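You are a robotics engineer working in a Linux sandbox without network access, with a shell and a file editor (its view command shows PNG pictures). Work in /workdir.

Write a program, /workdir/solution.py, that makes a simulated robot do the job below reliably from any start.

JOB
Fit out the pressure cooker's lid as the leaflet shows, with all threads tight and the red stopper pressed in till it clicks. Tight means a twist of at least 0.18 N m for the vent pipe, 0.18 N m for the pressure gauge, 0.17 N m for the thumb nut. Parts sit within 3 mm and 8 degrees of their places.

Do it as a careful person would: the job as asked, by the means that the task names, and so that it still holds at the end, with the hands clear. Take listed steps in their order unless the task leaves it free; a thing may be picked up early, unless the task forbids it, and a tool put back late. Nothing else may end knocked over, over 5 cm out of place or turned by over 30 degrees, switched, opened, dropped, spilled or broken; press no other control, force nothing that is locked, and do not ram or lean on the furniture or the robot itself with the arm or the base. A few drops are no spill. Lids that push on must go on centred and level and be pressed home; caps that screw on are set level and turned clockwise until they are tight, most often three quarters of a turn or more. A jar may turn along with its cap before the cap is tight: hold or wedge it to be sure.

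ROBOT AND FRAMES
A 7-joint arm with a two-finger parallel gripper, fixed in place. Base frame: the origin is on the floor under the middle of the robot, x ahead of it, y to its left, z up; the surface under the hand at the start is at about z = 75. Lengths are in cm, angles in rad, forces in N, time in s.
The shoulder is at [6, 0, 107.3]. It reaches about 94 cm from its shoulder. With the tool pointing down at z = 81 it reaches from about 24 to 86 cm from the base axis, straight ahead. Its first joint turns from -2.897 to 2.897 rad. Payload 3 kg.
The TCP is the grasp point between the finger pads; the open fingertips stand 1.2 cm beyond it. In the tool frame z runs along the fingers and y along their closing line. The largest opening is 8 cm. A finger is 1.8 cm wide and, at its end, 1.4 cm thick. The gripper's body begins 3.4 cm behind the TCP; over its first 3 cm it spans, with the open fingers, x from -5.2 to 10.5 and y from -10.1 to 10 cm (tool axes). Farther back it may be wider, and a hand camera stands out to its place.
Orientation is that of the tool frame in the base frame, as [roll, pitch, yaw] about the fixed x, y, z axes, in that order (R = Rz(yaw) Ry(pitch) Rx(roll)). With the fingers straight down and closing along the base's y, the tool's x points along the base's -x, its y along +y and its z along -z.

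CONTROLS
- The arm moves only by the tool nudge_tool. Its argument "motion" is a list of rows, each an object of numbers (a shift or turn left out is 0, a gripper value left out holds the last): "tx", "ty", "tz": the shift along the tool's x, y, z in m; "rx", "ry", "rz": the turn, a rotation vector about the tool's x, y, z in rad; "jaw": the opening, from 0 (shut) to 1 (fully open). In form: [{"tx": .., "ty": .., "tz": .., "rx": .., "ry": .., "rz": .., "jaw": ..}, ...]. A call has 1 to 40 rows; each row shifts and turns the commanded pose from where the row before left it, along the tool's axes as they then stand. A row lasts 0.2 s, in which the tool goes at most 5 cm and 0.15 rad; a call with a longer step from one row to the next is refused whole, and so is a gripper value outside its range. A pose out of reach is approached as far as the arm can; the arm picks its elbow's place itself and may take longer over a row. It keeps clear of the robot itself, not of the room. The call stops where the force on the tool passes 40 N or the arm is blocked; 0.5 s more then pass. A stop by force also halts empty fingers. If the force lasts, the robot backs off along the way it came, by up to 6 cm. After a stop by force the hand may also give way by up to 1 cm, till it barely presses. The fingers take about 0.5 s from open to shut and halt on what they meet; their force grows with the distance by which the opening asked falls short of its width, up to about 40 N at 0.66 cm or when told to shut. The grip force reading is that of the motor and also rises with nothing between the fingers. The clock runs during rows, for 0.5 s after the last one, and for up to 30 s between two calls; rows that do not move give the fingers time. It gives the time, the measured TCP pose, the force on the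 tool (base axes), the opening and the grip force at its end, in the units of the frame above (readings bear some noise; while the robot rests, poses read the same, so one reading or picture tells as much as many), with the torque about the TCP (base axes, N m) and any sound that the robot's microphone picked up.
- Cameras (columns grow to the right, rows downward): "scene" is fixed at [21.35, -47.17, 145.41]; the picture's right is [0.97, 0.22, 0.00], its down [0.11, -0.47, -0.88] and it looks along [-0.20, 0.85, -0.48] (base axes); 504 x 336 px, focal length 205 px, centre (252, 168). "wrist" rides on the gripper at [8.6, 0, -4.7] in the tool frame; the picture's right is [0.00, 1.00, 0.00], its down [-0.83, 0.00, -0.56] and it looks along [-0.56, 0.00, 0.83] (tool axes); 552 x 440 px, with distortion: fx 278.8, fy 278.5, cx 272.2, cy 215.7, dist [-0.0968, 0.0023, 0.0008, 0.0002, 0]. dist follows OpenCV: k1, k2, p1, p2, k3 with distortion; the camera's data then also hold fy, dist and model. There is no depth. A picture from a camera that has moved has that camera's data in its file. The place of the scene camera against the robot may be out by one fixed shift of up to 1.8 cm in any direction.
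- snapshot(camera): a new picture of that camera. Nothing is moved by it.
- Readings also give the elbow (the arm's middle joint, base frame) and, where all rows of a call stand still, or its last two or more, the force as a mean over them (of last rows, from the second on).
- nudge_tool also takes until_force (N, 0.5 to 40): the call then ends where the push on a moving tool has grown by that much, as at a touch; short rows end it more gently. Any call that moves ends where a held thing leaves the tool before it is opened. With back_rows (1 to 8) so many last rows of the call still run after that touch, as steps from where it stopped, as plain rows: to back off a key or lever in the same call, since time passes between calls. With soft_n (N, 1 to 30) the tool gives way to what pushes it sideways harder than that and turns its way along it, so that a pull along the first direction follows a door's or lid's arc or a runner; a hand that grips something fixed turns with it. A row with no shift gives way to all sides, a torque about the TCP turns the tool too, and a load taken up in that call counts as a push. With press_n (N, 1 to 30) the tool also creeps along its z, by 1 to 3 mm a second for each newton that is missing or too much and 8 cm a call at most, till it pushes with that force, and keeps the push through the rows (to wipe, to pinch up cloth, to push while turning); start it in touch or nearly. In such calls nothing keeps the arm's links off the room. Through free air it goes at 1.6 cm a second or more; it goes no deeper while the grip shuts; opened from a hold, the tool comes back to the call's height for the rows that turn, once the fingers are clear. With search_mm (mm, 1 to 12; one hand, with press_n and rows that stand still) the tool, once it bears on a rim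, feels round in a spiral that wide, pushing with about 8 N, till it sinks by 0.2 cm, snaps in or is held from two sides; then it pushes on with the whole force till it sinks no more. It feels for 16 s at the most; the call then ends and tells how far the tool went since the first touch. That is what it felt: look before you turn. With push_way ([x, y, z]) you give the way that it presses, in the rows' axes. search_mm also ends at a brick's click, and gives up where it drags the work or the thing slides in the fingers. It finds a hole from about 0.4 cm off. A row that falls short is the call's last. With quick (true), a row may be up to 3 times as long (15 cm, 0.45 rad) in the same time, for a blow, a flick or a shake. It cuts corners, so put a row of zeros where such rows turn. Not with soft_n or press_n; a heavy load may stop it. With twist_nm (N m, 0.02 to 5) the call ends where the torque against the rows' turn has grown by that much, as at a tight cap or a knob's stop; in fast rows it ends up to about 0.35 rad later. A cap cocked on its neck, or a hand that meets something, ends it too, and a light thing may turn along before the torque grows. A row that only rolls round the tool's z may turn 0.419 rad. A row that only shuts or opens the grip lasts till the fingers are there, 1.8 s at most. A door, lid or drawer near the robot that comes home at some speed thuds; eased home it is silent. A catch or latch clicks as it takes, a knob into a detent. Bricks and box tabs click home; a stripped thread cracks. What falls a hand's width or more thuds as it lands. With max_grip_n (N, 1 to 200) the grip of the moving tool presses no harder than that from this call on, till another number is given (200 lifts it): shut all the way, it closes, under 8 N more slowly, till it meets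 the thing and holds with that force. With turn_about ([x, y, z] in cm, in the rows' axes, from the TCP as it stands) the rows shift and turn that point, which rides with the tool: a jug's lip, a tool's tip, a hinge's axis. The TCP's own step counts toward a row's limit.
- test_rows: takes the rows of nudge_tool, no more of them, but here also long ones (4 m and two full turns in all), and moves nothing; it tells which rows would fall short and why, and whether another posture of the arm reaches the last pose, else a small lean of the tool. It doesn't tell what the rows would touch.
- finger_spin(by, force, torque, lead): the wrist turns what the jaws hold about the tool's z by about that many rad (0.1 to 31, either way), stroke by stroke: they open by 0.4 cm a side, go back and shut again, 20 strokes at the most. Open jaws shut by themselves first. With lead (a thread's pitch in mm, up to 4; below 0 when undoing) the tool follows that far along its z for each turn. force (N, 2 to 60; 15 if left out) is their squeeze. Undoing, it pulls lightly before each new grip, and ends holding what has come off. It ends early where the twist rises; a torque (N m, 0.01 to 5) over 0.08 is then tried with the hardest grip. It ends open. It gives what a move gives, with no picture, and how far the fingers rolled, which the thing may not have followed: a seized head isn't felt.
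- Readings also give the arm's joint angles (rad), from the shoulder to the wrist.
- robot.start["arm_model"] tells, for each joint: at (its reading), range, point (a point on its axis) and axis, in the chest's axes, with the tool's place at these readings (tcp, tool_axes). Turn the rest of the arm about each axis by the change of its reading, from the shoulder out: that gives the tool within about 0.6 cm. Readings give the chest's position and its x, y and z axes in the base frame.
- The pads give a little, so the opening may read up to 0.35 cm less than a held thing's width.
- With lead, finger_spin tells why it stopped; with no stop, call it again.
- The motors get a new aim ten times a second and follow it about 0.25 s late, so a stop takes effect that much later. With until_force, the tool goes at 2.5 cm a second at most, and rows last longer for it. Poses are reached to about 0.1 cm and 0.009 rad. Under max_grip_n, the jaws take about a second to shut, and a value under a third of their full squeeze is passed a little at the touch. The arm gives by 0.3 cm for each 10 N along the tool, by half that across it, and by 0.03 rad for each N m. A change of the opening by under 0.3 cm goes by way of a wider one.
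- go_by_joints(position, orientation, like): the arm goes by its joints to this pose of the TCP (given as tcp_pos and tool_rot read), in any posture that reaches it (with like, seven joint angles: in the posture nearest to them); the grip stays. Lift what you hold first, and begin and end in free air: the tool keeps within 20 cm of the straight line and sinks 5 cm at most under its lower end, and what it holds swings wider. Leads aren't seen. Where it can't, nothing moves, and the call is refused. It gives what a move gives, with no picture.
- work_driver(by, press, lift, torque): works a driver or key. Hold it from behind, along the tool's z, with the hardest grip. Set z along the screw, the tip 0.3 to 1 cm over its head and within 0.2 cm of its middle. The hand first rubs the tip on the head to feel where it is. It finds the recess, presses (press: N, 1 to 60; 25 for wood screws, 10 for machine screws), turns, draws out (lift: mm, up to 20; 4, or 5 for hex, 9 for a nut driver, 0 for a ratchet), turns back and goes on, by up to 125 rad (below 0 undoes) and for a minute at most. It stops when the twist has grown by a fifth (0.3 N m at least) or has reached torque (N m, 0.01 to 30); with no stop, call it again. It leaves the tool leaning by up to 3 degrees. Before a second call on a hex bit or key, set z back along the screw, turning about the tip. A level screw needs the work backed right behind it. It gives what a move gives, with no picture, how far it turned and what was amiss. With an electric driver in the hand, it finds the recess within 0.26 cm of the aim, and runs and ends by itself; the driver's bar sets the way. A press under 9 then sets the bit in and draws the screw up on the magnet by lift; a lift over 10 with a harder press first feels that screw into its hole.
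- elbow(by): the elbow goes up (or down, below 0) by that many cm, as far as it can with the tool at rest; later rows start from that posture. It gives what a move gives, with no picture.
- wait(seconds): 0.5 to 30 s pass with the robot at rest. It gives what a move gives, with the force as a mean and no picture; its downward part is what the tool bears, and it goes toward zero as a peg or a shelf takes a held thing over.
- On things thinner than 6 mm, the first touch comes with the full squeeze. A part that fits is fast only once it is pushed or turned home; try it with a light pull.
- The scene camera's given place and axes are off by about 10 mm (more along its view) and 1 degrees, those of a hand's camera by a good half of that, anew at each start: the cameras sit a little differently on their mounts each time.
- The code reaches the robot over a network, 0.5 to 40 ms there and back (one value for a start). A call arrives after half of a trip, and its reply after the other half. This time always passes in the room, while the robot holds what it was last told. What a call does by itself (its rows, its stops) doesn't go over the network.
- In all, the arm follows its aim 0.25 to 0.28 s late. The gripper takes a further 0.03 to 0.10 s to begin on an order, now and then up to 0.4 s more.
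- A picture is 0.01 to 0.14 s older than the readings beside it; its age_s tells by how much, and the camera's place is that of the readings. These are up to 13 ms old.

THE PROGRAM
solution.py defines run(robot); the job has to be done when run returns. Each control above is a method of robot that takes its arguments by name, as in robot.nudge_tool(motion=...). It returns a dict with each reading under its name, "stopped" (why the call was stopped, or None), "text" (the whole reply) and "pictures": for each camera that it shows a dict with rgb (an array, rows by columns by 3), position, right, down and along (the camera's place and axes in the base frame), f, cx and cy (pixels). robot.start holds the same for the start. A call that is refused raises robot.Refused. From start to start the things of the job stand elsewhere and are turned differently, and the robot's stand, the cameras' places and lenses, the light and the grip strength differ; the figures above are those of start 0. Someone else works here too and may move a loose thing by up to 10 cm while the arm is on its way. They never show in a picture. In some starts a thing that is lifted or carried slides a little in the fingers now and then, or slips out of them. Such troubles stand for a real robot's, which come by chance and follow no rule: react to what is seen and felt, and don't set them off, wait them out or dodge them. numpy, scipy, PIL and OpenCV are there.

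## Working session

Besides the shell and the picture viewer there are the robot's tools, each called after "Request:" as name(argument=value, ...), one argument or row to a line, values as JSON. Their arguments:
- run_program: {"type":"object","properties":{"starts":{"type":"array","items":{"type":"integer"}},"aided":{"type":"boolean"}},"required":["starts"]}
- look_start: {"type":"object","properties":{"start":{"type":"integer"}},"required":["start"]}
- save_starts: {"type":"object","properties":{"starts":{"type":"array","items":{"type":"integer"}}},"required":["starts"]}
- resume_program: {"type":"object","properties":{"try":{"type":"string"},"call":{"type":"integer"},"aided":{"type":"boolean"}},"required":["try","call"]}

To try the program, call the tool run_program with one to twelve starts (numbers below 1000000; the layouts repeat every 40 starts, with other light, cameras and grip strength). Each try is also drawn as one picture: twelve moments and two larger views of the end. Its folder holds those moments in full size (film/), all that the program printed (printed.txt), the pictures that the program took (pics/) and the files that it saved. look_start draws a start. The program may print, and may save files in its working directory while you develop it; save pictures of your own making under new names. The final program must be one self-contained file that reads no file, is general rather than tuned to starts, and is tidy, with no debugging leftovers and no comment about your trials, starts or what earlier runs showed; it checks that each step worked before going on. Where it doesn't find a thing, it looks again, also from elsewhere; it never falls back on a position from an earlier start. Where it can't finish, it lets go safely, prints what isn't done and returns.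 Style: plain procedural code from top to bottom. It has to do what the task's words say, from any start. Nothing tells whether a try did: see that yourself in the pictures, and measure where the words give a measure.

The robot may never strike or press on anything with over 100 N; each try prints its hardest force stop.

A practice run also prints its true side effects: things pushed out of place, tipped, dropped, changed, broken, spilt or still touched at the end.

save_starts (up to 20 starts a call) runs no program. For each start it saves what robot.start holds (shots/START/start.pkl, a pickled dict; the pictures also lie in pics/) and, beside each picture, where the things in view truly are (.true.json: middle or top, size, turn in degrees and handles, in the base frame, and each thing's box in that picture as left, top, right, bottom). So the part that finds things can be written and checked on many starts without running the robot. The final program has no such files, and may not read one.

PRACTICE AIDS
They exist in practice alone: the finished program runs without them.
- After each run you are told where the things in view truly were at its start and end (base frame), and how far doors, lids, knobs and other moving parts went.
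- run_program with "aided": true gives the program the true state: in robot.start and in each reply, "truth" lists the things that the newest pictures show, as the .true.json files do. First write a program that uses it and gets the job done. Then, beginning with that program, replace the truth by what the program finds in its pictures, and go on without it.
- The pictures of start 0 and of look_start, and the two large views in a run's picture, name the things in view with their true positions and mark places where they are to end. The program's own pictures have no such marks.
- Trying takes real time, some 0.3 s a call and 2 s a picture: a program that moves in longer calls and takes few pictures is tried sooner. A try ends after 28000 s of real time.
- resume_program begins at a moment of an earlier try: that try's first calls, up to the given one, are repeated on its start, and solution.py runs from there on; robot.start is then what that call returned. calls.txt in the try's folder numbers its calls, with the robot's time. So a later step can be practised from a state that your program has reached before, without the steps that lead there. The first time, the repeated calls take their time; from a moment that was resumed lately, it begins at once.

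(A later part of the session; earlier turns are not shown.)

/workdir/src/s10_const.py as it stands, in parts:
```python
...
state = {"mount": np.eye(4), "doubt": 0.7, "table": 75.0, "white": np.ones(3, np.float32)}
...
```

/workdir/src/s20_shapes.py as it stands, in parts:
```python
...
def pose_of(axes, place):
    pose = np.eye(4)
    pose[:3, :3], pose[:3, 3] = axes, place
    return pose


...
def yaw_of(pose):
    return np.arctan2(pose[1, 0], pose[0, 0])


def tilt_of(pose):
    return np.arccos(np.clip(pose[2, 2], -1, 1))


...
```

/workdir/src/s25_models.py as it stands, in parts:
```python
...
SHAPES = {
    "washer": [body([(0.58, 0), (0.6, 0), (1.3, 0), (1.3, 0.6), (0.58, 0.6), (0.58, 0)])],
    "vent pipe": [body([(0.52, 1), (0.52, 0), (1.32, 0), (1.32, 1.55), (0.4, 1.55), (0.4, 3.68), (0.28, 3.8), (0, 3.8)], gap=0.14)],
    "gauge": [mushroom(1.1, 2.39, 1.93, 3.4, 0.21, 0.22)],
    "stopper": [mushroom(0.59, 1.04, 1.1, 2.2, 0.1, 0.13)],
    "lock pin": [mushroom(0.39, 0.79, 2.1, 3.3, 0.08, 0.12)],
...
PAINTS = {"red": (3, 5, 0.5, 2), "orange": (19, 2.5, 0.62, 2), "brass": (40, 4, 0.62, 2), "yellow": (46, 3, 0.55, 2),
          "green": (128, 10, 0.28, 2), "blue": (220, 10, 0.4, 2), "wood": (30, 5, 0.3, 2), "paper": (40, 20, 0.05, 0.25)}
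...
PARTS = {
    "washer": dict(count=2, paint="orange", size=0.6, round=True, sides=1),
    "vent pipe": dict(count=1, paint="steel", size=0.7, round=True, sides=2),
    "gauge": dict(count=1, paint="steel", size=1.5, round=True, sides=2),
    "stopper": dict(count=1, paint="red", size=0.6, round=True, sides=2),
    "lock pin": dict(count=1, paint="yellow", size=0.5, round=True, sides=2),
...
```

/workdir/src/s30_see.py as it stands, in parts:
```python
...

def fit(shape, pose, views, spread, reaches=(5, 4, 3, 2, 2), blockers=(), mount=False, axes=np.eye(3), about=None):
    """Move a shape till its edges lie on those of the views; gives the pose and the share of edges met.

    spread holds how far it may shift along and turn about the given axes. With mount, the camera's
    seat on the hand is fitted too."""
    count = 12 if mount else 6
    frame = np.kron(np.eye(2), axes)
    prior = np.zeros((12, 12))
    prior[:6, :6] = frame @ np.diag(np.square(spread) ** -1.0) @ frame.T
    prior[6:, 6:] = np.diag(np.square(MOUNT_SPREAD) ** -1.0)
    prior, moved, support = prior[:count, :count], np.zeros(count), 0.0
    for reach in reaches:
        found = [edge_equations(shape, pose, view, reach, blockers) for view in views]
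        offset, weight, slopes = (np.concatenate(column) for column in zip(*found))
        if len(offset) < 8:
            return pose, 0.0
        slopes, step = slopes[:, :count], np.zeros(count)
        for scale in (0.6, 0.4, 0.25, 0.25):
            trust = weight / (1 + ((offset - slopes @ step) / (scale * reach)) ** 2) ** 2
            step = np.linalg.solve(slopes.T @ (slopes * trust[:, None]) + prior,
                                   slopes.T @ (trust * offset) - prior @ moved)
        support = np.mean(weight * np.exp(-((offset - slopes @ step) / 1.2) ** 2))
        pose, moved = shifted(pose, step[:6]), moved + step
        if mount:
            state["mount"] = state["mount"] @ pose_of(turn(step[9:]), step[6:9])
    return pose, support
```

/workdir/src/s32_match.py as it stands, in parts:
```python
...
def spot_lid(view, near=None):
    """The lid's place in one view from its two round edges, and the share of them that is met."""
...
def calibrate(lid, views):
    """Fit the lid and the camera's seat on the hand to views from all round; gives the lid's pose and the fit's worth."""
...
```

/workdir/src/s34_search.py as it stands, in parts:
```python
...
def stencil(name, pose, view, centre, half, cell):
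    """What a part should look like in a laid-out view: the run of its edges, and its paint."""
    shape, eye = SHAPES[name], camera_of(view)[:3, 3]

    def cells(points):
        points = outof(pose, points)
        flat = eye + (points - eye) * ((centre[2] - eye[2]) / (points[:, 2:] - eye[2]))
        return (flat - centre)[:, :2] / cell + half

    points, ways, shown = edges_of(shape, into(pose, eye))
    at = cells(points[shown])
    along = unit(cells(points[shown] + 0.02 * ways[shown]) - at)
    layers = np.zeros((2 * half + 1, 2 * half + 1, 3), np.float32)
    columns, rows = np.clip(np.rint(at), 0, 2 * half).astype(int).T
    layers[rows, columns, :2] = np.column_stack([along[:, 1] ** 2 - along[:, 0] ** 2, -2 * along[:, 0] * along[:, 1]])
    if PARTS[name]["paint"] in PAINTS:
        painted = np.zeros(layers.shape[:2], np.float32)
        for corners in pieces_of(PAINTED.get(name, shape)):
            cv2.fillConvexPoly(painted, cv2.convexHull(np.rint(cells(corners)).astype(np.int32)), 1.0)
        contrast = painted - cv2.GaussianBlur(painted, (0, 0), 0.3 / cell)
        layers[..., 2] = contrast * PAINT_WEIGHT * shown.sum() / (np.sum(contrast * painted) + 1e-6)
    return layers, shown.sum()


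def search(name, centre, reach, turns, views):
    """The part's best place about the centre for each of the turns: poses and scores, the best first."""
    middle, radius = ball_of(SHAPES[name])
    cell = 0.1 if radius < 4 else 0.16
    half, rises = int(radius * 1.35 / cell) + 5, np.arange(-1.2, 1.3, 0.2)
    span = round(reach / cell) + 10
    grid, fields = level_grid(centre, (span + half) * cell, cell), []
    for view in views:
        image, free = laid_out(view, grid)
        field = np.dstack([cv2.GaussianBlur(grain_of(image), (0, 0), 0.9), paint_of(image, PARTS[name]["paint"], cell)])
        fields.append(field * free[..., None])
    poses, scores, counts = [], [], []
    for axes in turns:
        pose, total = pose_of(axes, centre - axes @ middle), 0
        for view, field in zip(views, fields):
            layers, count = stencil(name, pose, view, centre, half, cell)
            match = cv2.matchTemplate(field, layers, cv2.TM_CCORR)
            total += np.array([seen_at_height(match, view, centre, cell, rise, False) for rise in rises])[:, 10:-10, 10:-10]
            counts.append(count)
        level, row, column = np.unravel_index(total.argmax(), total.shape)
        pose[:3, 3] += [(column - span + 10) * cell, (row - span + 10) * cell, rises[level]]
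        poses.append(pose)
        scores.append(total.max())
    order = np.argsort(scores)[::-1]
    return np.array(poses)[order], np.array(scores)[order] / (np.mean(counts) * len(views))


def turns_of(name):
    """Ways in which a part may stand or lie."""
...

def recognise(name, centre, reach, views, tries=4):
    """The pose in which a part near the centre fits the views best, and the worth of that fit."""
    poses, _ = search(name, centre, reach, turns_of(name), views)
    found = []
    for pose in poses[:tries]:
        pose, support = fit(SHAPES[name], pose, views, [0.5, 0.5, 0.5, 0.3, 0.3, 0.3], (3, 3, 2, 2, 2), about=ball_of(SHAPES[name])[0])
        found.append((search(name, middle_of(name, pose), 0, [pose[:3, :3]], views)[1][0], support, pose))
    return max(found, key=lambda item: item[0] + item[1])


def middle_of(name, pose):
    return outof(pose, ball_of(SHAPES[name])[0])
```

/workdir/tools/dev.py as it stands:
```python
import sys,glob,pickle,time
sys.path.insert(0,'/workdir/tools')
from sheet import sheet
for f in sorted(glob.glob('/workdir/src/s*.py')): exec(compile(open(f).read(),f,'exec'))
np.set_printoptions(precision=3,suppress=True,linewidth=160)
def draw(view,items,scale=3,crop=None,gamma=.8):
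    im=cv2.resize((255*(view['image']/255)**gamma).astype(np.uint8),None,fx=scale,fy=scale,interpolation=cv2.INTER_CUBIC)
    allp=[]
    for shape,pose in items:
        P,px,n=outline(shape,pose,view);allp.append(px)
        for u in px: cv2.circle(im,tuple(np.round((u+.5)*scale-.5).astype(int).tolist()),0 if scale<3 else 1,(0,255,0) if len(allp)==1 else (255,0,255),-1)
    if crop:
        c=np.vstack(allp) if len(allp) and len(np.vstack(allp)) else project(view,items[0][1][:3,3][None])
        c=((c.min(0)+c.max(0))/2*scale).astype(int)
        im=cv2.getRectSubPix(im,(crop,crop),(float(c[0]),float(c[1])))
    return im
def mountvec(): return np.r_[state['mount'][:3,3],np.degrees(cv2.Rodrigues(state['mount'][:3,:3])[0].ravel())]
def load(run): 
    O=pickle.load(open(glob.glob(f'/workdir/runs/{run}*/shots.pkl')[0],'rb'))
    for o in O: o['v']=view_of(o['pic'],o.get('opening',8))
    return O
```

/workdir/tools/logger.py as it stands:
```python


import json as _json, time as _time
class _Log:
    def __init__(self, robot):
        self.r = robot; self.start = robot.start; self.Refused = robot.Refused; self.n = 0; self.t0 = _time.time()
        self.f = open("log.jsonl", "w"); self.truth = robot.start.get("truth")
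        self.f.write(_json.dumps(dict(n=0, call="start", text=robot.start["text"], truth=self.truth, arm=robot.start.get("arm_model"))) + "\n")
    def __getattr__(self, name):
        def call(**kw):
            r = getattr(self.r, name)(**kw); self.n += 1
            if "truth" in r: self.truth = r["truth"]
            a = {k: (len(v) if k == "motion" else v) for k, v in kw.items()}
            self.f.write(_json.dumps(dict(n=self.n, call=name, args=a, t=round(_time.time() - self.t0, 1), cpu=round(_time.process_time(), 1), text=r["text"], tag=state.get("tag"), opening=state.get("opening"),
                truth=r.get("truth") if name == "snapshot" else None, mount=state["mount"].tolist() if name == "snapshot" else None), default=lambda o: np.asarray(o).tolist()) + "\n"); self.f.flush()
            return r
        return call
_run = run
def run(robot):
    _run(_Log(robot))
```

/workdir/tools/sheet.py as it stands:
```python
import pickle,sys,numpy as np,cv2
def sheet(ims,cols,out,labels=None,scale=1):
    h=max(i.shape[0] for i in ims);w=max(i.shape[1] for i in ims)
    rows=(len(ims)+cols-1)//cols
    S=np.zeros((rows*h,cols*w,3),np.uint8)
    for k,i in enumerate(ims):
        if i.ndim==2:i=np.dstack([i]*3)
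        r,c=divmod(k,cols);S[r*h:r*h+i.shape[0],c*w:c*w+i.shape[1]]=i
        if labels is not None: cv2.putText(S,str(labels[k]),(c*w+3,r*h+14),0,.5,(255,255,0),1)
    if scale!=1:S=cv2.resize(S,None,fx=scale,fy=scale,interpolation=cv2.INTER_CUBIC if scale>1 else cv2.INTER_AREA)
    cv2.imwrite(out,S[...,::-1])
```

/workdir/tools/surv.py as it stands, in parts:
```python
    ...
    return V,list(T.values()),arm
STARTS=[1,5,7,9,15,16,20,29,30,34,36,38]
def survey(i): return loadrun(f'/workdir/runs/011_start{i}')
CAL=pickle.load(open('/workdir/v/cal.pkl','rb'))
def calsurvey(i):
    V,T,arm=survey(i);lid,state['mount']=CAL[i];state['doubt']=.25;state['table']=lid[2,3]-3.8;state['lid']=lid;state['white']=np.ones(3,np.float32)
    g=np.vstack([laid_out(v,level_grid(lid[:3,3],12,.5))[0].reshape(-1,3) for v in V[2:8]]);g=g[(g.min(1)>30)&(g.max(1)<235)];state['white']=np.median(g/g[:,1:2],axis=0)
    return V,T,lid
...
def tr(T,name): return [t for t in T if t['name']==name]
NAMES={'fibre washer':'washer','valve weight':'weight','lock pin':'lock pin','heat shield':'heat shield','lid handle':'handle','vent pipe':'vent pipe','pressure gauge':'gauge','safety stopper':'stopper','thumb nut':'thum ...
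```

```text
truly, at the end (base frame, cm): cooker lid middle [39.5, 40.3, 78.4], turned -48.0 degrees; fibre washer middle [9.2, 57.3, 77.0], turned -45.0 degrees; fibre washer middle [15.6, 50.9, 77.0], turned -45.0 degrees; valve weight middle [32.1, 73.8, 76.5], turned 79.0 degrees; lock pin middle [18.7, 75.3, 76.6], turned -20.0 degrees; heat shield middle [61.1, 19.3, 77.2], turned -43.0 degrees; lid handle middle [54.6, 2.7, 76.2], turned 136.0 degrees; vent pipe middle [40.4, 74.0, 76.9], turned -138.0 degrees; pressure gauge middle [21.1, 53.7, 77.5], turned -113.0 degrees; safety stopper middle [29.0, 67.2, 76.9], turned 75.0 degrees; thumb nut middle [70.7, 4.8, 75.7], turned 11.0 degrees; thumb nut middle [74.5, 26.7, 76.5], turned -49.0 degrees; handle board middle [63.2, 21.5, 76.5], turned -43.0 degrees; folded yellow t-shirt middle [97.0, -6.2, 78.1], turned -44.0 degrees; folded yellow t-shirt middle [96.9, -5.7, 76.0], turned -46.0 degrees
.74  0.11]
fibre washer 9.2 57.3 roll -1.5 slack 6.0 [ 0.53  0.7   1.02  2.08 -0.82  0.84 -0.97]
fibre washer 9.2 57.3 roll -2.7 slack 6.0 [ 0.42  0.85  1.16  2.06 -1.    0.95 -2.07]
lock pin 18.7 75.3 roll -2.71 slack 4.0 [ 0.88  1.19  0.95  1.11 -0.92  1.24 -2.35]
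lock pin 18.7 75.3 roll -1.5 slack 4.3 [ 0.92  1.12  0.82  1.14 -0.79  1.18 -1.18]
lock pin 18.7 75.3 roll -0.3 slack 4.2 [ 0.99  1.07  0.68  1.14 -0.65  1.14 -0.03]
pressure gauge 21.1 53.7 roll -0.29 slack 6.0 [ 0.43  0.52  0.87  2.16 -0.61  0.73  0.12]
pressure gauge 21.1 53.7 roll -1.49 slack 5.9 [ 0.27  0.64  1.04  2.15 -0.8   0.81 -0.96]
pressure gauge 21.1 53.7 roll -2.69 slack 5.9 [ 0.16  0.82  1.19  2.12 -1.    0.95 -2.05]
safety stopper 29.0 67.2 roll -2.7 slack 7.9 [ 0.53  1.07  1.01  1.46 -0.96  1.14 -2.24]
safety stopper 29.0 67.2 roll -1.5 slack 7.9 [ 0.6   0.98  0.87  1.47 -0.8   1.07 -1.1 ]
safety stopper 29.0 67.2 roll -0.31 slack 8.0 [ 0.71  0.89  0.7   1.49 -0.63  1.    0.02]
valve weight 32.1 73.8 roll -0.3 slack 2.4 [ 0.89  1.13  0.64  0.99 -0.62  1.18 -0.08]
valve weight 32.1 73.8 roll -1.49 slack 2.3 [ 0.84  1.19  0.79  0.96 -0.77  1.24 -1.23]
valve weight 32.1 73.8 roll -2.7 slack 2.2 [ 0.81  1.23  0.88  0.94 -0.86  1.27 -2.41]
vent pipe 40.4 74.0 roll -2.7 slack 2.0 [ 0.71  1.25  0.89  0.92 -0.91  1.18 -2.41]
vent pipe 40.4 74.0 roll -1.5 slack 1.7 [ 0.78  1.22  0.74  0.9  -0.76  1.15 -1.25]
vent pipe 40.4 74.0 roll -0.3 slack 1.8 [ 0.82  1.18  0.64  0.92 -0.65  1.11 -0.08]
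thumb nut 74.5 26.7 roll -0.3 slack 7.2 [ 0.    0.89  0.5   1.37 -0.46  1.   -0.07]
thumb nut 74.5 26.7 roll -1.5 slack 6.9 [-0.11  0.97  0.69  1.34 -0.65  1.06 -1.19]
thumb nut 74.5 26.7 roll -2.7 slack 7.1 [-0.2   1.05  0.85  1.34 -0.82  1.12 -2.33]
heat shield 61.1 19.3 roll -2.71 slack 6.6 [-0.66  0.67  1.05  2.05 -0.76  0.88 -2.21]
heat shield 61.1 19.3 roll -1.5 slack 6.6 [-0.49  0.53  0.86  2.06 -0.57  0.8  -1.12]
heat shield 61.1 19.3 roll -0.3 slack 6.6 [-0.3   0.45  0.66  2.08 -0.4   0.74 -0.03]
thumb nut 70.7 4.8 roll -0.3 slack 6.9 [-0.36  0.65  0.48  1.81 -0.4   0.78 -0.05]
thumb nut 70.7 4.8 roll -1.5 slack 6.8 [-0.54  0.73  0.68  1.8  -0.6   0.83 -1.13]
thumb nut 70.7 4.8 roll -2.7 slack 6.8 [-0.69  0.84  0.88  1.78 -0.81  0.92 -2.22]
lid handle 54.6 2.7 roll -2.69 slack 5.4 [-1.18  0.44  1.19  2.4  -0.68  0.68 -2.22]
lid handle 54.6 2.7 roll -1.51 slack 5.4 [-0.97  0.28  0.98  2.43 -0.42  0.6  -1.21]
lid handle 54.6 2.7 roll -0.31 slack 5.4 [-0.76  0.22  0.78  2.44 -0.28  0.57 -0.1 ]

start 33: the program ran to its end; ended at 166 s after 141 calls; force stops 0; side effects: none; picture: runs/012_start33/film.png
truly, at the start (base frame, cm): cooker lid middle [39.4, 45.8, 78.4], turned -43.0 degrees; fibre washer middle [9.2, 64.3, 77.0], turned -45.0 degrees; fibre washer middle [15.6, 58.0, 77.0], turned -45.0 degrees; valve weight middle [12.2, 48.9, 76.5], turned 138.0 degrees; lock pin middle [26.7, 61.6, 77.4], turned -135.0 degrees; heat shield middle [60.5, 24.4, 77.2], turned -45.0 degrees; lid handle middle [65.5, 35.9, 78.3], turned -5.0 degrees; vent pipe middle [5.5, 57.3, 76.9], turned 5.0 degrees; pressure gauge middle [40.4, 81.4, 76.7], turned -60.0 degrees; safety stopper middle [4.1, 65.2, 76.9], turned 171.0 degrees;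 thumb nut middle [75.4, 31.7, 76.5], turned 97.0 degrees; thumb nut middle [71.1, 19.6, 76.1], turned -78.0 degrees
truly, at the end (base frame, cm): cooker lid middle [39.4, 45.8, 78.4], turned -43.0 degrees; valve weight middle [12.2, 48.9, 76.5], turned 138.0 degrees; heat shield middle [60.5, 24.4, 77.2], turned -45.0 degrees; lid handle middle [65.5, 35.9, 78.3], turned -5.0 degrees; pressure gauge middle [40.4, 81.4, 76.7], turned -60.0 degrees; thumb nut middle [75.4, 31.7, 76.5], turned 97.0 degrees; thumb nut middle [71.1, 19.6, 76.1], turned -78.0 degrees; handle board middle [62.6, 26.5, 76.5], turned -45.0 degrees; folded yellow t-shirt middle [97.0, 0.9, 78.1], turned -44.0 degrees; folded yellow t-shirt middle [96.9, 1.4, 76.0], turned -46.0 degrees; cooker lid leaflet middle [69.7, 63.8, 88.3], turned -51.0 degrees
.22  0.78 -0.16]
safety stopper 4.1 65.2 roll -1.49 slack 7.0 [ 1.17  0.63  0.48  1.81 -0.39  0.8  -1.25]
safety stopper 4.1 65.2 roll -2.71 slack 7.1 [ 0.98  0.72  0.7   1.78 -0.59  0.87 -2.35]
vent pipe 5.5 57.3 roll -2.7 slack 5.9 [ 0.84  0.52  0.74  2.12 -0.54  0.7  -2.34]
vent pipe 5.5 57.3 roll -1.5 slack 6.0 [ 1.03  0.45  0.55  2.13 -0.38  0.66 -1.25]
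vent pipe 5.5 57.3 roll -0.3 slack 6.0 [ 1.26  0.4   0.32  2.14 -0.2   0.63 -0.16]
fibre washer 9.2 64.3 roll -0.3 slack 7.0 [ 1.26  0.57  0.28  1.84 -0.22  0.76 -0.16]
fibre washer 9.2 64.3 roll -1.5 slack 6.9 [ 1.05  0.62  0.51  1.83 -0.41  0.79 -1.24]
fibre washer 9.2 64.3 roll -2.7 slack 6.9 [ 0.88  0.7   0.71  1.82 -0.59  0.84 -2.34]
valve weight 12.2 48.9 roll -2.7 slack 5.1 [ 0.56  0.35  0.84  2.4  -0.49  0.57 -2.36]
valve weight 12.2 48.9 roll -1.49 slack 5.0 [ 0.76  0.27  0.65  2.42 -0.33  0.53 -1.26]
valve weight 12.2 48.9 roll -0.3 slack 5.0 [ 0.95  0.24  0.48  2.42 -0.22  0.51 -0.14]
lock pin 26.7 61.6 roll -0.3 slack 7.1 [ 0.96  0.59  0.31  1.81 -0.25  0.78 -0.15]
lock pin 26.7 61.6 roll -1.5 slack 7.0 [ 0.76  0.63  0.53  1.82 -0.43  0.8  -1.23]
lock pin 26.7 61.6 roll -2.7 slack 7.1 [ 0.59  0.72  0.74  1.79 -0.62  0.88 -2.33]
pressure gauge 40.4 81.4 roll -2.7 slack 1.5 [ 0.87  1.24  0.6   0.88 -0.71  0.82 -2.45]
pressure gauge 40.4 81.4 roll -1.5 slack 1.9 [ 0.94  1.18  0.44  0.94 -0.53  0.76 -1.3 ]
pressure gauge 40.4 81.4 roll -0.3 slack 1.8 [ 1.03  1.15  0.26  0.94 -0.32  0.74 -0.18]
lid handle 65.5 35.9 roll -0.3 slack 8.1 [ 0.41  0.63  0.16  1.61 -0.12  0.91 -0.23]
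lid handle 65.5 35.9 roll -1.5 slack 8.1 [ 0.24  0.67  0.37  1.59 -0.28  0.94 -1.34]
lid handle 65.5 35.9 roll -2.7 slack 8.1 [ 0.08  0.72  0.58  1.58 -0.46  0.97 -2.44]
thumb nut 75.4 31.7 roll -2.7 slack 4.1 [ 0.13  1.    0.48  1.16 -0.46  1.09 -2.5 ]
thumb nut 75.4 31.7 roll -1.51 slack 4.2 [ 0.23  0.96  0.3   1.17 -0.28  1.05 -1.38]
thumb nut 75.4 31.7 roll -0.3 slack 4.3 [ 0.36  0.94  0.1   1.18 -0.09  1.03 -0.26]
heat shield 60.5 24.4 roll -0.3 slack 6.8 [ 0.3   0.39  0.12  2.04 -0.07  0.72 -0.26]
heat shield 60.5 24.4 roll -1.5 slack 6.8 [ 0.11  0.41  0.32  2.04 -0.19  0.73 -1.37]
heat shield 60.5 24.4 roll -2.7 slack 6.8 [-0.09  0.44  0.53  2.03 -0.32  0.75 -2.48]
thumb nut 71.1 19.6 roll -2.71 slack 7.4 [-0.05  0.7   0.4   1.68 -0.34  0.84 -2.5 ]
thumb nut 71.1 19.6 roll -1.5 slack 7.3 [ 0.13  0.67  0.18  1.68 -0.16  0.8  -1.4 ]
thumb nut 71.1 19.6 roll -0.31 slack 7.3 [ 0.31  0.66 -0.02  1.68  0.03  0.79 -0.32]

start 34: the program ran to its end; ended at 163 s after 141 calls; force stops 0; side effects: none; picture: runs/012_start34/film.png
truly, at the start (base frame, cm): cooker lid middle [55.2, 33.1, 78.4], turned -45.0 degrees; fibre washer middle [23.2, 51.0, 77.0], turned -40.0 degrees; fibre washer middle [30.1, 45.2, 77.0], turned -40.0 degrees; valve weight middle [18.8, 43.5, 76.5], turned 176.0 degrees; lock pin middle [41.9, 43.2, 76.7], turned -82.0 degrees; heat shield middle [74.6, 10.3, 77.2], turned -45.0 degrees; lid handle middle [82.2, 20.4, 78.3], turned 109.0 degrees; vent pipe middle [37.4, 21.0, 76.9], turned -136.0 degrees; pressure gauge middle [33.7, 59.0, 77.5], turned -66.0 degrees; safety stopper middle [23.3, 56.2, 76.9], turned 40.0 degrees; thumb nut middle [86.4, 27.4, 75.7], turned -157.0 degrees; thumb nut middle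 [57.1, 4.0, 75.7], turned -149.0 degrees; valve board middle [33.8, 56.4, 76.5], turned -40.0 degrees
truly, at the end (base frame, cm): cooker lid middle [55.2, 33.1, 78.4], turned -45.0 degrees; fibre washer middle [23.2, 51.0, 77.0], turned -40.0 degrees; fibre washer middle [30.1, 45.2, 77.0], turned -40.0 degrees; valve weight middle [18.8, 43.5, 76.5], turned 176.0 degrees; heat shield middle [74.6, 10.3, 77.2], turned -45.0 degrees; lid handle middle [82.2, 20.4, 78.3], turned 109.0 degrees; vent pipe middle [37.4, 21.0, 76.9], turned -136.0 degrees; pressure gauge middle [33.7, 59.0, 77.5], turned -66.0 degrees; safety stopper middle [23.3, 56.2, 76.9], turned 40.0 degrees; thumb nut middle [57.1, 4.0, 75.7], turned -149.0 degrees; handle board middle [76.7, 12.4, 76.5], turned -45.0 degrees
  0.46 -0.24]
valve weight 18.8 43.5 roll -1.5 slack 4.6 [ 0.84  0.15  0.42  2.55 -0.14  0.46 -1.4 ]
valve weight 18.8 43.5 roll -2.7 slack 4.6 [ 0.67  0.16  0.58  2.55 -0.2   0.47 -2.55]
safety stopper 23.3 56.2 roll -2.7 slack 6.2 [ 0.8   0.47  0.47  2.07 -0.33  0.67 -2.48]
safety stopper 23.3 56.2 roll -1.5 slack 6.2 [ 1.02  0.43  0.25  2.08 -0.17  0.65 -1.39]
safety stopper 23.3 56.2 roll -0.3 slack 6.2 [ 1.21  0.42  0.07  2.08 -0.04  0.65 -0.27]
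fibre washer 23.2 51.0 roll -0.3 slack 5.6 [ 1.18  0.3   0.07  2.26 -0.04  0.57 -0.28]
fibre washer 23.2 51.0 roll -1.5 slack 5.6 [ 1.    0.31  0.23  2.27 -0.13  0.58 -1.4 ]
fibre washer 23.2 51.0 roll -2.7 slack 5.6 [ 0.82  0.33  0.42  2.26 -0.23  0.59 -2.54]
pressure gauge 33.7 59.0 roll -2.7 slack 7.2 [ 0.82  0.59  0.35  1.81 -0.27  0.79 -2.53]
pressure gauge 33.7 59.0 roll -1.5 slack 7.1 [ 1.02  0.57  0.13  1.81 -0.09  0.77 -1.44]
pressure gauge 33.7 59.0 roll -0.31 slack 7.1 [ 1.21  0.56 -0.09  1.82  0.07  0.76 -0.35]
lock pin 41.9 43.2 roll -0.3 slack 5.8 [ 1.09  0.37 -0.2   2.18  0.13  0.6  -0.39]
lock pin 41.9 43.2 roll -1.5 slack 5.8 [ 0.85  0.36  0.02  2.18 -0.02  0.59 -1.48]
lock pin 41.9 43.2 roll -2.7 slack 5.8 [ 0.65  0.37  0.22  2.18 -0.14  0.61 -2.6 ]
vent pipe 37.4 21.0 roll -2.7 slack 4.0 [ 0.48 -0.06  0.12  2.8   0.02  0.4  -2.72]
vent pipe 37.4 21.0 roll -1.5 slack 4.1 [ 0.41 -0.06  0.18  2.8   0.02  0.4  -1.52]
vent pipe 37.4 21.0 roll -0.3 slack 4.1 [ 0.35 -0.05  0.24  2.8   0.02  0.4  -0.32]
thumb nut 86.4 27.4 roll -0.3 slack 2.6 [ 0.29  1.07  0.06  1.03 -0.07  0.79 -0.27]
thumb nut 86.4 27.4 roll -1.5 slack 2.6 [ 0.18  1.09  0.25  1.02 -0.29  0.81 -1.38]
thumb nut 86.4 27.4 roll -2.7 slack 2.5 [ 0.08  1.13  0.43  1.01 -0.49  0.84 -2.51]
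lid handle 82.2 20.4 roll -2.7 slack 1.5 [ 0.04  1.06  0.44  0.9  -0.41  1.25 -2.56]
lid handle 82.2 20.4 roll -1.5 slack 1.5 [ 0.12  1.04  0.27  0.91 -0.25  1.23 -1.41]
lid handle 82.2 20.4 roll -0.3 slack 1.6 [ 0.21  1.02  0.1   0.92 -0.09  1.21 -0.27]
heat shield 74.6 10.3 roll -0.3 slack 8.0 [ 0.09  0.65  0.07  1.6  -0.06  0.89 -0.26]
heat shield 74.6 10.3 roll -1.5 slack 7.9 [-0.09  0.66  0.29  1.61 -0.22  0.9  -1.37]
heat shield 74.6 10.3 roll -2.7 slack 8.0 [-0.26  0.71  0.5   1.6  -0.4   0.94 -2.47]
thumb nut 57.1 4.0 roll -2.7 slack 5.1 [-0.5   0.33  0.55  2.34 -0.34  0.54 -2.47]
thumb nut 57.1 4.0 roll -1.5 slack 5.1 [-0.28  0.3   0.34  2.35 -0.2   0.52 -1.35]
thumb nut 57.1 4.0 roll -0.31 slack 5.1 [-0.08  0.28  0.15  2.36 -0.09  0.51 -0.24]

start 38: the program ran to its end; ended at 168 s after 141 calls; force stops 0; side effects: none; picture: runs/012_start38/film.png
truly, at the start (base frame, cm): cooker lid middle [48.4, 40.7, 78.4], turned -45.0 degrees; fibre washer middle [16.3, 57.3, 77.0], turned -45.0 degrees; fibre washer middle [22.6, 50.9, 77.0], turned -45.0 degrees; valve weight middle [6.0, 56.8, 76.5], turned 54.0 degrees; lock pin middle [19.0, 76.2, 76.6], turned 154.0 degrees; heat shield middle [69.1, 16.4, 77.2], turned -40.0 degrees; lid handle middle [79.9, 19.7, 78.3], turned 177.0 degrees; vent pipe middle [29.9, 45.5, 76.3], turned -152.0 degrees; pressure gauge middle [26.9, 69.0, 77.5], turned -104.0 degrees; safety stopper middle [28.3, 32.6, 76.1], turned -36.0 degrees; thumb nut middle [70.8, 35.8, 75.7], turned 35.0 degrees; thumb nut middle [56.4, 5.6, 75.7], turned 124.0 degrees; valve board middle [27.2, 61.9, 76.5], turned -45.0 degrees
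truly, at the end (base frame, cm): cooker lid middle [48.4, 40.7, 78.4], turned -45.0 degrees; fibre washer middle [16.3, 57.3, 77.0], turned -45.0 degrees; fibre washer middle [22.6, 50.9, 77.0], turned -45.0 degrees; valve weight middle [6.0, 56.8, 76.5], turned 54.0 degrees; lock pin middle [19.0, 76.2, 76.6], turned 154.0 degrees; heat shield middle [69.1, 16.4, 77.2], turned -40.0 degrees; lid handle middle [79.9, 19.7, 78.3], turned 177.0 degrees; vent pipe middle [29.9, 45.5, 76.3], turned -152.0 degrees; pressure gauge middle [26.9, 69.0, 77.5], turned -104.0 degrees; safety stopper middle [28.3, 32.6, 76.1], turned -36.0 degrees; thumb nut middle [70.8, 35.8, 75.7], turned 35.0 degrees; thumb nut middle [56.4, 5.6, 75.7], turned 124.0 degrees; handle board middle [71.1, 18.6, 76.5], turned -40.0 degrees
 0.61 -0.22]
valve weight 6.0 56.8 roll -1.5 slack 5.9 [ 1.18  0.41  0.39  2.15 -0.26  0.63 -1.32]
valve weight 6.0 56.8 roll -2.7 slack 5.9 [ 0.95  0.47  0.62  2.14 -0.45  0.66 -2.4 ]
lock pin 19.0 76.2 roll -2.7 slack 3.2 [ 1.13  1.04  0.46  1.08 -0.44  1.12 -2.52]
lock pin 19.0 76.2 roll -1.5 slack 3.3 [ 1.22  1.    0.29  1.09 -0.27  1.08 -1.39]
lock pin 19.0 76.2 roll -0.3 slack 3.2 [ 1.36  0.98  0.07  1.09 -0.06  1.07 -0.27]
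fibre washer 16.3 57.3 roll -0.29 slack 6.1 [ 1.29  0.4   0.1   2.1  -0.07  0.64 -0.25]
fibre washer 16.3 57.3 roll -1.5 slack 6.2 [ 1.09  0.42  0.3   2.1  -0.21  0.65 -1.36]
fibre washer 16.3 57.3 roll -2.7 slack 6.1 [ 0.89  0.46  0.51  2.09 -0.36  0.67 -2.46]
pressure gauge 26.9 69.0 roll -2.7 slack 8.1 [ 0.96  0.81  0.4   1.45 -0.36  0.95 -2.52]
pressure gauge 26.9 69.0 roll -1.5 slack 8.1 [ 1.11  0.77  0.22  1.46 -0.19  0.92 -1.4 ]
pressure gauge 26.9 69.0 roll -0.3 slack 8.1 [ 1.28  0.76 -0.01  1.46  0.01  0.92 -0.31]
vent pipe 29.9 45.5 roll -0.3 slack 5.2 [ 1.18  0.26 -0.1   2.36  0.05  0.52 -0.34]
vent pipe 29.9 45.5 roll -1.49 slack 5.2 [ 1.02  0.27  0.06  2.35 -0.04  0.52 -1.47]
vent pipe 29.9 45.5 roll -2.7 slack 5.2 [ 0.79  0.28  0.28  2.35 -0.15  0.53 -2.59]
safety stopper 28.3 32.6 roll -2.7 slack 4.1 [ 0.68  0.01  0.29  2.74 -0.01  0.4  -2.7 ]
safety stopper 28.3 32.6 roll -1.51 slack 4.0 [ 0.68  0.01  0.29  2.74 -0.    0.39 -1.5 ]
safety stopper 28.3 32.6 roll -0.3 slack 3.9 [ 0.69  0.01  0.28  2.74 -0.02  0.38 -0.29]
thumb nut 70.8 35.8 roll -0.3 slack 6.5 [ 0.51  0.86 -0.    1.34 -0.    0.94 -0.3 ]
thumb nut 70.8 35.8 roll -1.5 slack 6.4 [ 0.35  0.87  0.22  1.33 -0.21  0.96 -1.4 ]
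thumb nut 70.8 35.8 roll -2.71 slack 6.4 [ 0.22  0.91  0.4   1.32 -0.38  0.98 -2.52]
lid handle 79.9 19.7 roll -2.71 slack 4.0 [ 0.04  0.92  0.35  1.15 -0.31  1.12 -2.57]
lid handle 79.9 19.7 roll -1.5 slack 3.8 [ 0.16  0.9   0.16  1.14 -0.14  1.11 -1.44]
lid handle 79.9 19.7 roll -0.3 slack 3.8 [ 0.28  0.89 -0.03  1.15  0.02  1.11 -0.31]
heat shield 69.1 16.4 roll -0.3 slack 7.4 [ 0.28  0.52 -0.03  1.81  0.01  0.81 -0.31]
heat shield 69.1 16.4 roll -1.5 slack 7.4 [ 0.11  0.53  0.16  1.81 -0.12  0.81 -1.43]
heat shield 69.1 16.4 roll -2.7 slack 7.4 [-0.09  0.56  0.38  1.8  -0.28  0.83 -2.53]
thumb nut 56.4 5.6 roll -2.7 slack 5.1 [-0.27  0.29  0.37  2.37 -0.21  0.52 -2.55]
thumb nut 56.4 5.6 roll -1.5 slack 5.0 [-0.09  0.27  0.19  2.38 -0.1   0.5  -1.43]
thumb nut 56.4 5.6 roll -0.3 slack 4.9 [ 0.1   0.26  0.01  2.38 -0.    0.49 -0.3 ]
```

```bash
cd /workdir; mkdir -p data; for d in runs/012_start*; do cp -r $d data/; done; grep -l short runs/012_*/printed.txt; du -sh data
python - <<'EOF'
s=open('/workdir/tools/logger.py').read()
s=s.replace('''_run = run
def run(robot):
    _run(_Log(robot))''','''_run = run
_out = open("notes.txt", "w")
def print(*a, **k):
    _out.write("[%d] " % _L.n + " ".join(str(x) for x in a) + "\\n"); _out.flush()
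def run(robot):
    global _L
    np.set_printoptions(precision=2, suppress=True, linewidth=200)
    _L = _Log(robot)
    try:
        _run(_L)
    except Exception:
        import traceback; print(traceback.format_exc()); raise''')
open('/workdir/tools/logger.py','w').write(s)
s=open('/workdir/tools/surv.py').read()
s=s.replace("STARTS=[1,5,7,9,15,16,20,29,30,34,36,38]","STARTS=[1,5,7,8,9,15,20,27,30,33,34,38]").replace("runs/011_start","data/012_start").replace("V[2:8]","V[1:7]")
open('/workdir/tools/surv.py','w').write(s)
EOF
cat > /tmp/a.py <<'EOF'
exec(open('/workdir/tools/surv.py').read())
out={}
for i in STARTS:
    V,T,arm=survey(i);state['mount']=np.eye(4);state['doubt']=.7
    tl=[t for t in T if t['name']=='cooker lid'][0]
    p,s=spot_lid(V[0])
    lid,sup=calibrate(p,V[1:7])
    print(i,lid[:3,3]-[*tl['centre'][:2],78.8],round(np.degrees(yaw_of(lid))-tl['yaw'],1),round(sup,2),len(V))
    out[i]=(lid,state['mount'].copy())
pickle.dump(out,open('/workdir/v/cal.pkl','wb'))
EOF
export OMP_NUM_THREADS=1 OPENBLAS_NUM_THREADS=1; python /tmp/a.py
```

```text
213M	data
1 [0.065 0.017 0.035] -0.1 0.7 48
5 [-0.073  0.036 -0.045] -0.3 0.6 48
7 [-0.022 -0.005 -0.03 ] -0.5 0.69 48
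8 [ 0.039 -0.001 -0.047] 0.1 0.66 48
9 [-0.011  0.03  -0.054] -0.3 0.67 48
15 [ 0.014  0.016 -0.083] 0.0 0.64 48
20 [ 0.011 -0.016 -0.079] 0.3 0.7 48
27 [ 0.008  0.004 -0.053] -0.6 0.64 48
30 [ 0.004 -0.07   0.033] 0.2 0.7 48
33 [-0.016 -0.024 -0.005] 0.0 0.66 48
34 [ 0.01  -0.05  -0.071] 0.2 0.71 48
38 [ 0.009 -0.058 -0.042] 0.0 0.71 48
```

```bash
cd /workdir; sed -i 's/, axes=np.eye(3), about=None):/, axes=np.eye(3)):/' src/s30_see.py; sed -i 's/, (3, 3, 2, 2, 2), about=ball_of(SHAPES\[name\])\[0\])/, (4, 3, 3, 2, 2))/; s/\[0.5, 0.5, 0.5, 0.3, 0.3, 0.3\]/[1, 1, 1, 0.4, 0.4, 0.4]/' src/s34_search.py
cat >> tools/surv.py <<'EOF'
def groups(V,T):
    G={}
    for v in V[18:]: G.setdefault(v['tag'],[]).append(v)
    for tag,vs in G.items():
        *n,x,y=tag.split();n=' '.join(n);t=min(tr(T,n),key=lambda t:np.hypot(t['centre'][0]-float(x),t['centre'][1]-float(y)))
        yield NAMES[n],t,vs
EOF
cat > /tmp/b.py <<'EOF'
exec(open('/workdir/tools/surv.py').read())
rng=np.random.default_rng(0);R={}
for i in STARTS[int(sys.argv[1])::2]:
    V,T,lid=calsurvey(i);t0=time.time();s=''
    for n,t,vs in groups(V,T):
        sc,sup,pose=recognise(n,np.array(t['centre'])+rng.uniform(-.8,.8,3),1.5,vs)
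        e=np.linalg.norm(middle_of(n,pose)-t['centre']);dt=np.degrees(tilt_of(pose))-t['tilt']
        R.setdefault(n,[]).append(f"{i}:{e:.2f}/{dt:.0f}/{sc:.2f}/{sup:.2f}"+('*' if t['tilt'] else '')+('!!' if e>.2 or abs(dt)>4 else ''))
    print(i,round(time.time()-t0),end='; ')
print()
for n in sorted(R): print(n,*R[n])
EOF
export OMP_NUM_THREADS=1 OPENBLAS_NUM_THREADS=1; python /tmp/b.py 0 > /tmp/o0 & python /tmp/b.py 1 > /tmp/o1; wait; cat /tmp/o0 /tmp/o1
```

```text
1 11; 7 11; 9 11; 20 12; 30 13; 34 11; 
gauge 1:0.07/1/0.78/0.79 7:1.62/57/0.27/0.29*!! 9:0.07/1/0.82/0.77 20:0.10/2/0.78/0.77 30:0.11/1/0.79/0.79 34:0.06/1/0.82/0.81
handle 1:0.06/0/0.56/0.75 7:0.07/0/0.53/0.72 9:0.15/0/0.53/0.74 20:0.16/0/0.56/0.76 30:0.09/-0/0.60/0.72* 34:0.12/0/0.55/0.77
heat shield 1:0.05/0/0.99/0.87 7:0.06/0/0.94/0.89 9:0.01/0/0.95/0.87 20:0.04/0/1.01/0.89 30:0.10/0/0.99/0.89 34:0.10/0/0.99/0.88
lock pin 1:0.12/1/0.89/0.68 7:0.07/0/1.03/0.73 9:2.02/179/0.61/0.46!! 20:2.01/179/0.60/0.45!! 30:0.09/1/0.95/0.72 34:0.08/0/0.69/0.64*
stopper 1:0.09/1/1.09/0.74* 7:1.05/179/0.91/0.56!! 9:1.01/179/0.89/0.55!! 20:0.06/-1/1.12/0.81* 30:1.08/179/0.89/0.54!! 34:1.01/179/0.88/0.56!!
thumb nut 1:0.05/0/1.15/0.84 1:0.12/0/1.16/0.84 7:0.05/0/1.08/0.81 7:0.08/-0/1.02/0.76* 9:0.08/1/1.03/0.82 9:0.10/1/1.04/0.84 20:0.03/0/1.15/0.82 20:0.07/1/1.10/0.83 30:0.09/0/0.96/0.81 30:0.05/0/1.06/0.81 34:0.08/0/0.99/0.75 34:0.09/0/1.14/0.83
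vent pipe 1:0.11/0/0.40/0.59 7:0.04/0/0.55/0.65 9:0.08/0/0.42/0.59* 20:0.03/0/0.47/0.67 30:0.11/0/0.51/0.69 34:0.07/0/0.49/0.62
washer 1:0.06/0/1.29/0.79 7:0.06/0/1.28/0.79 9:0.08/1/1.30/0.80 20:0.05/1/1.28/0.82 30:0.10/0/1.28/0.83 34:0.07/0/1.28/0.80
weight 1:0.05/0/1.05/0.71 7:0.05/0/1.03/0.67 9:0.05/0/1.03/0.68 20:0.08/0/1.12/0.76 30:0.06/0/1.07/0.70 34:0.09/0/1.12/0.74
5 11; 8 11; 15 12; 27 12; 33 11; 38 11; 
gauge 5:0.06/0/0.84/0.79 8:0.12/1/0.80/0.81 15:0.07/1/0.54/0.61* 27:0.04/1/0.80/0.78 33:0.08/1/0.80/0.83 38:0.05/1/0.80/0.80
handle 5:0.14/0/0.53/0.65 8:0.10/0/0.57/0.78 15:0.12/0/0.56/0.70 27:0.06/0/0.52/0.70 33:0.05/0/0.57/0.77 38:0.07/0/0.53/0.76
heat shield 5:0.04/0/0.94/0.79 8:0.12/1/0.99/0.86 15:0.09/1/1.01/0.82 27:0.08/1/0.99/0.80 33:0.06/1/0.99/0.85 38:0.08/1/0.96/0.87
lock pin 5:0.17/-7/0.65/0.42*!! 8:0.07/1/1.02/0.77 15:2.01/180/0.55/0.44!! 27:0.06/1/0.95/0.67 33:0.09/0/0.85/0.66 38:0.06/1/1.01/0.78
stopper 5:0.41/154/0.83/0.33!! 8:1.03/179/0.89/0.58!! 15:1.00/178/0.91/0.55!! 27:1.00/178/0.91/0.55!! 33:1.07/179/0.91/0.54!! 38:1.04/179/0.97/0.60!!
thumb nut 5:0.08/1/0.95/0.72* 5:0.08/2/1.11/0.80 8:0.06/1/1.12/0.83 8:0.08/1/0.81/0.65* 15:0.05/1/1.10/0.79 15:0.09/1/1.13/0.82 27:0.06/1/1.11/0.78 27:0.04/2/1.07/0.80 33:0.06/1/0.97/0.78 33:0.07/0/1.04/0.80* 38:0.08/1/1.01/0.78 38:0.09/1/1.12/0.85
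vent pipe 5:0.09/-1/0.42/0.52* 8:0.05/0/0.47/0.63* 15:0.07/1/0.53/0.64 27:0.06/1/0.45/0.58* 33:0.09/1/0.53/0.68 38:0.06/-0/0.44/0.65*
washer 5:0.09/0/1.27/0.77 8:0.07/1/1.30/0.83 15:0.08/0/1.25/0.75 27:0.05/0/1.27/0.79 33:0.06/0/1.30/0.81 38:0.06/0/1.27/0.82
weight 5:0.10/-1/0.86/0.65* 8:0.09/0/1.18/0.77 15:0.12/0/0.93/0.62* 27:0.05/0/1.10/0.68 33:0.07/0/1.15/0.72 38:0.04/0/1.15/0.77
```

```bash
cd /workdir; python - <<'EOF'
s=open('/workdir/src/s34_search.py').read()
s=s.replace('''    poses, scores, counts = [], [], []
    for axes in turns:
        pose, total = pose_of(axes, centre - axes @ middle), 0''','''    poses, scores = [], []
    for axes in turns:
        pose, total, counts = pose_of(axes, centre - axes @ middle), 0, 0''')
s=s.replace("counts.append(count)","counts += count").replace("scores.append(total.max())","scores.append(total.max() / counts)").replace("np.array(scores)[order] / (np.mean(counts) * len(views))","np.array(scores)[order]")
s=s.replace("return layers, shown.sum()","return layers, count").replace("PAINT_WEIGHT * shown.sum()","PAINT_WEIGHT * count").replace('''    if PARTS[name]["paint"] in PAINTS:
        painted''','''    count = np.count_nonzero(layers[..., 0])
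    if PARTS[name]["paint"] in PAINTS:
        painted''')
a=s.index('def recognise');b=s.index('def middle_of')
s=s[:a]+'''def recognise(name, centre, reach, views, tries=6):
    """The pose in which a part near the centre fits the views best, and the worth of that fit."""
    poses, found = search(name, centre, reach, turns_of(name), views)[0], []
    while len(poses) and len(found) < tries:
        pose, support = fit(SHAPES[name], poses[0], views, [1, 1, 1, 0.4, 0.4, 0.4], (4, 3, 3, 2, 2))
        found.append((search(name, middle_of(name, pose), 0, [pose[:3, :3]], views)[1][0], support, pose))
        poses = poses[poses[:, :3, 2] @ poses[0, :3, 2] < 0.85]
    return max(found, key=lambda item: item[0] + item[1])


'''+s[b:]
open('/workdir/src/s34_search.py','w').write(s)
EOF
cat > /tmp/b.py <<'EOF'
exec(open('/workdir/tools/surv.py').read())
rng=np.random.default_rng(0);R={};ims=[]
for i in STARTS[int(sys.argv[1])::2]:
    V,T,lid=calsurvey(i);t0=time.time();s=''
    for n,t,vs in groups(V,T):
        if n in('washer','heat shield'):continue
        sc,sup,pose=recognise(n,np.array(t['centre'])+rng.uniform(-.8,.8,3),1.5,vs)
        e=np.linalg.norm(middle_of(n,pose)-t['centre']);dt=np.degrees(tilt_of(pose))-t['tilt']
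        R.setdefault(n,[]).append(f"{i}:{e:.2f}/{dt:.0f}/{sc:.2f}/{sup:.2f}"+('*' if t['tilt'] else '')+('!!' if e>.2 or abs(dt)>4 else ''))
        if e>.2 or abs(dt)>4 or (t['tilt']>40 and n!='handle'): ims.append(np.hstack([draw(v,[(SHAPES[n],pose)],2,220) for v in vs]))
pickle.dump(ims,open(f'/tmp/ims{sys.argv[1]}','wb'))
for n in sorted(R): print(n,*[r for r in R[n] if '!!' in r or '*' in r],'| min',min(r.split('/')[2] for r in R[n]),min(r.split('/')[3] for r in R[n]))
EOF
export OMP_NUM_THREADS=1 OPENBLAS_NUM_THREADS=1; python /tmp/b.py 0 > /tmp/o0 & python /tmp/b.py 1 > /tmp/o1; wait; cat /tmp/o0 /tmp/o1
python -c "
exec(open('tools/dev.py').read())
sheet(sum([pickle.load(open(f'/tmp/ims{k}','rb')) for k in (0,1)],[]),3,'v/a.png')"
```

```text
gauge 1:0.21/7/0.64/0.42!! 7:0.38/8/0.38/0.26*!! | min 0.38 0.26*!!
handle 30:0.09/-0/0.66/0.72* | min 0.63 0.72
lock pin 30:0.11/4/1.04/0.60!! 34:0.08/0/0.81/0.65* | min 0.81 0.60!!
stopper 1:0.09/1/1.15/0.74* 20:1.01/-179/1.32/0.83*!! | min 1.15 0.74*
thumb nut 7:0.09/0/1.08/0.76* | min 1.02 0.75
vent pipe 9:0.08/0/0.45/0.59* | min 0.45 0.59
weight 1:0.16/11/1.02/0.42!! 20:0.08/16/1.11/0.45!! | min 1.02 0.42!!
gauge 15:0.07/1/0.61/0.61* | min 0.61 0.61*
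handle | min 0.63 0.65
lock pin 5:0.23/-2/0.69/0.40*!! 33:0.23/11/0.89/0.48!! | min 0.69 0.40*!!
stopper | min 1.27 0.81
thumb nut 5:0.08/2/0.98/0.73* 8:0.08/1/0.88/0.64* 33:0.07/0/1.12/0.80* | min 0.88 0.64*
vent pipe 5:0.09/-1/0.46/0.52* 8:0.09/0/0.52/0.55* 27:0.06/1/0.53/0.58* 38:0.06/-0/0.47/0.65* | min 0.46 0.52*
weight 5:0.10/-1/0.93/0.65* 15:0.12/0/0.99/0.62* | min 0.93 0.62*
```

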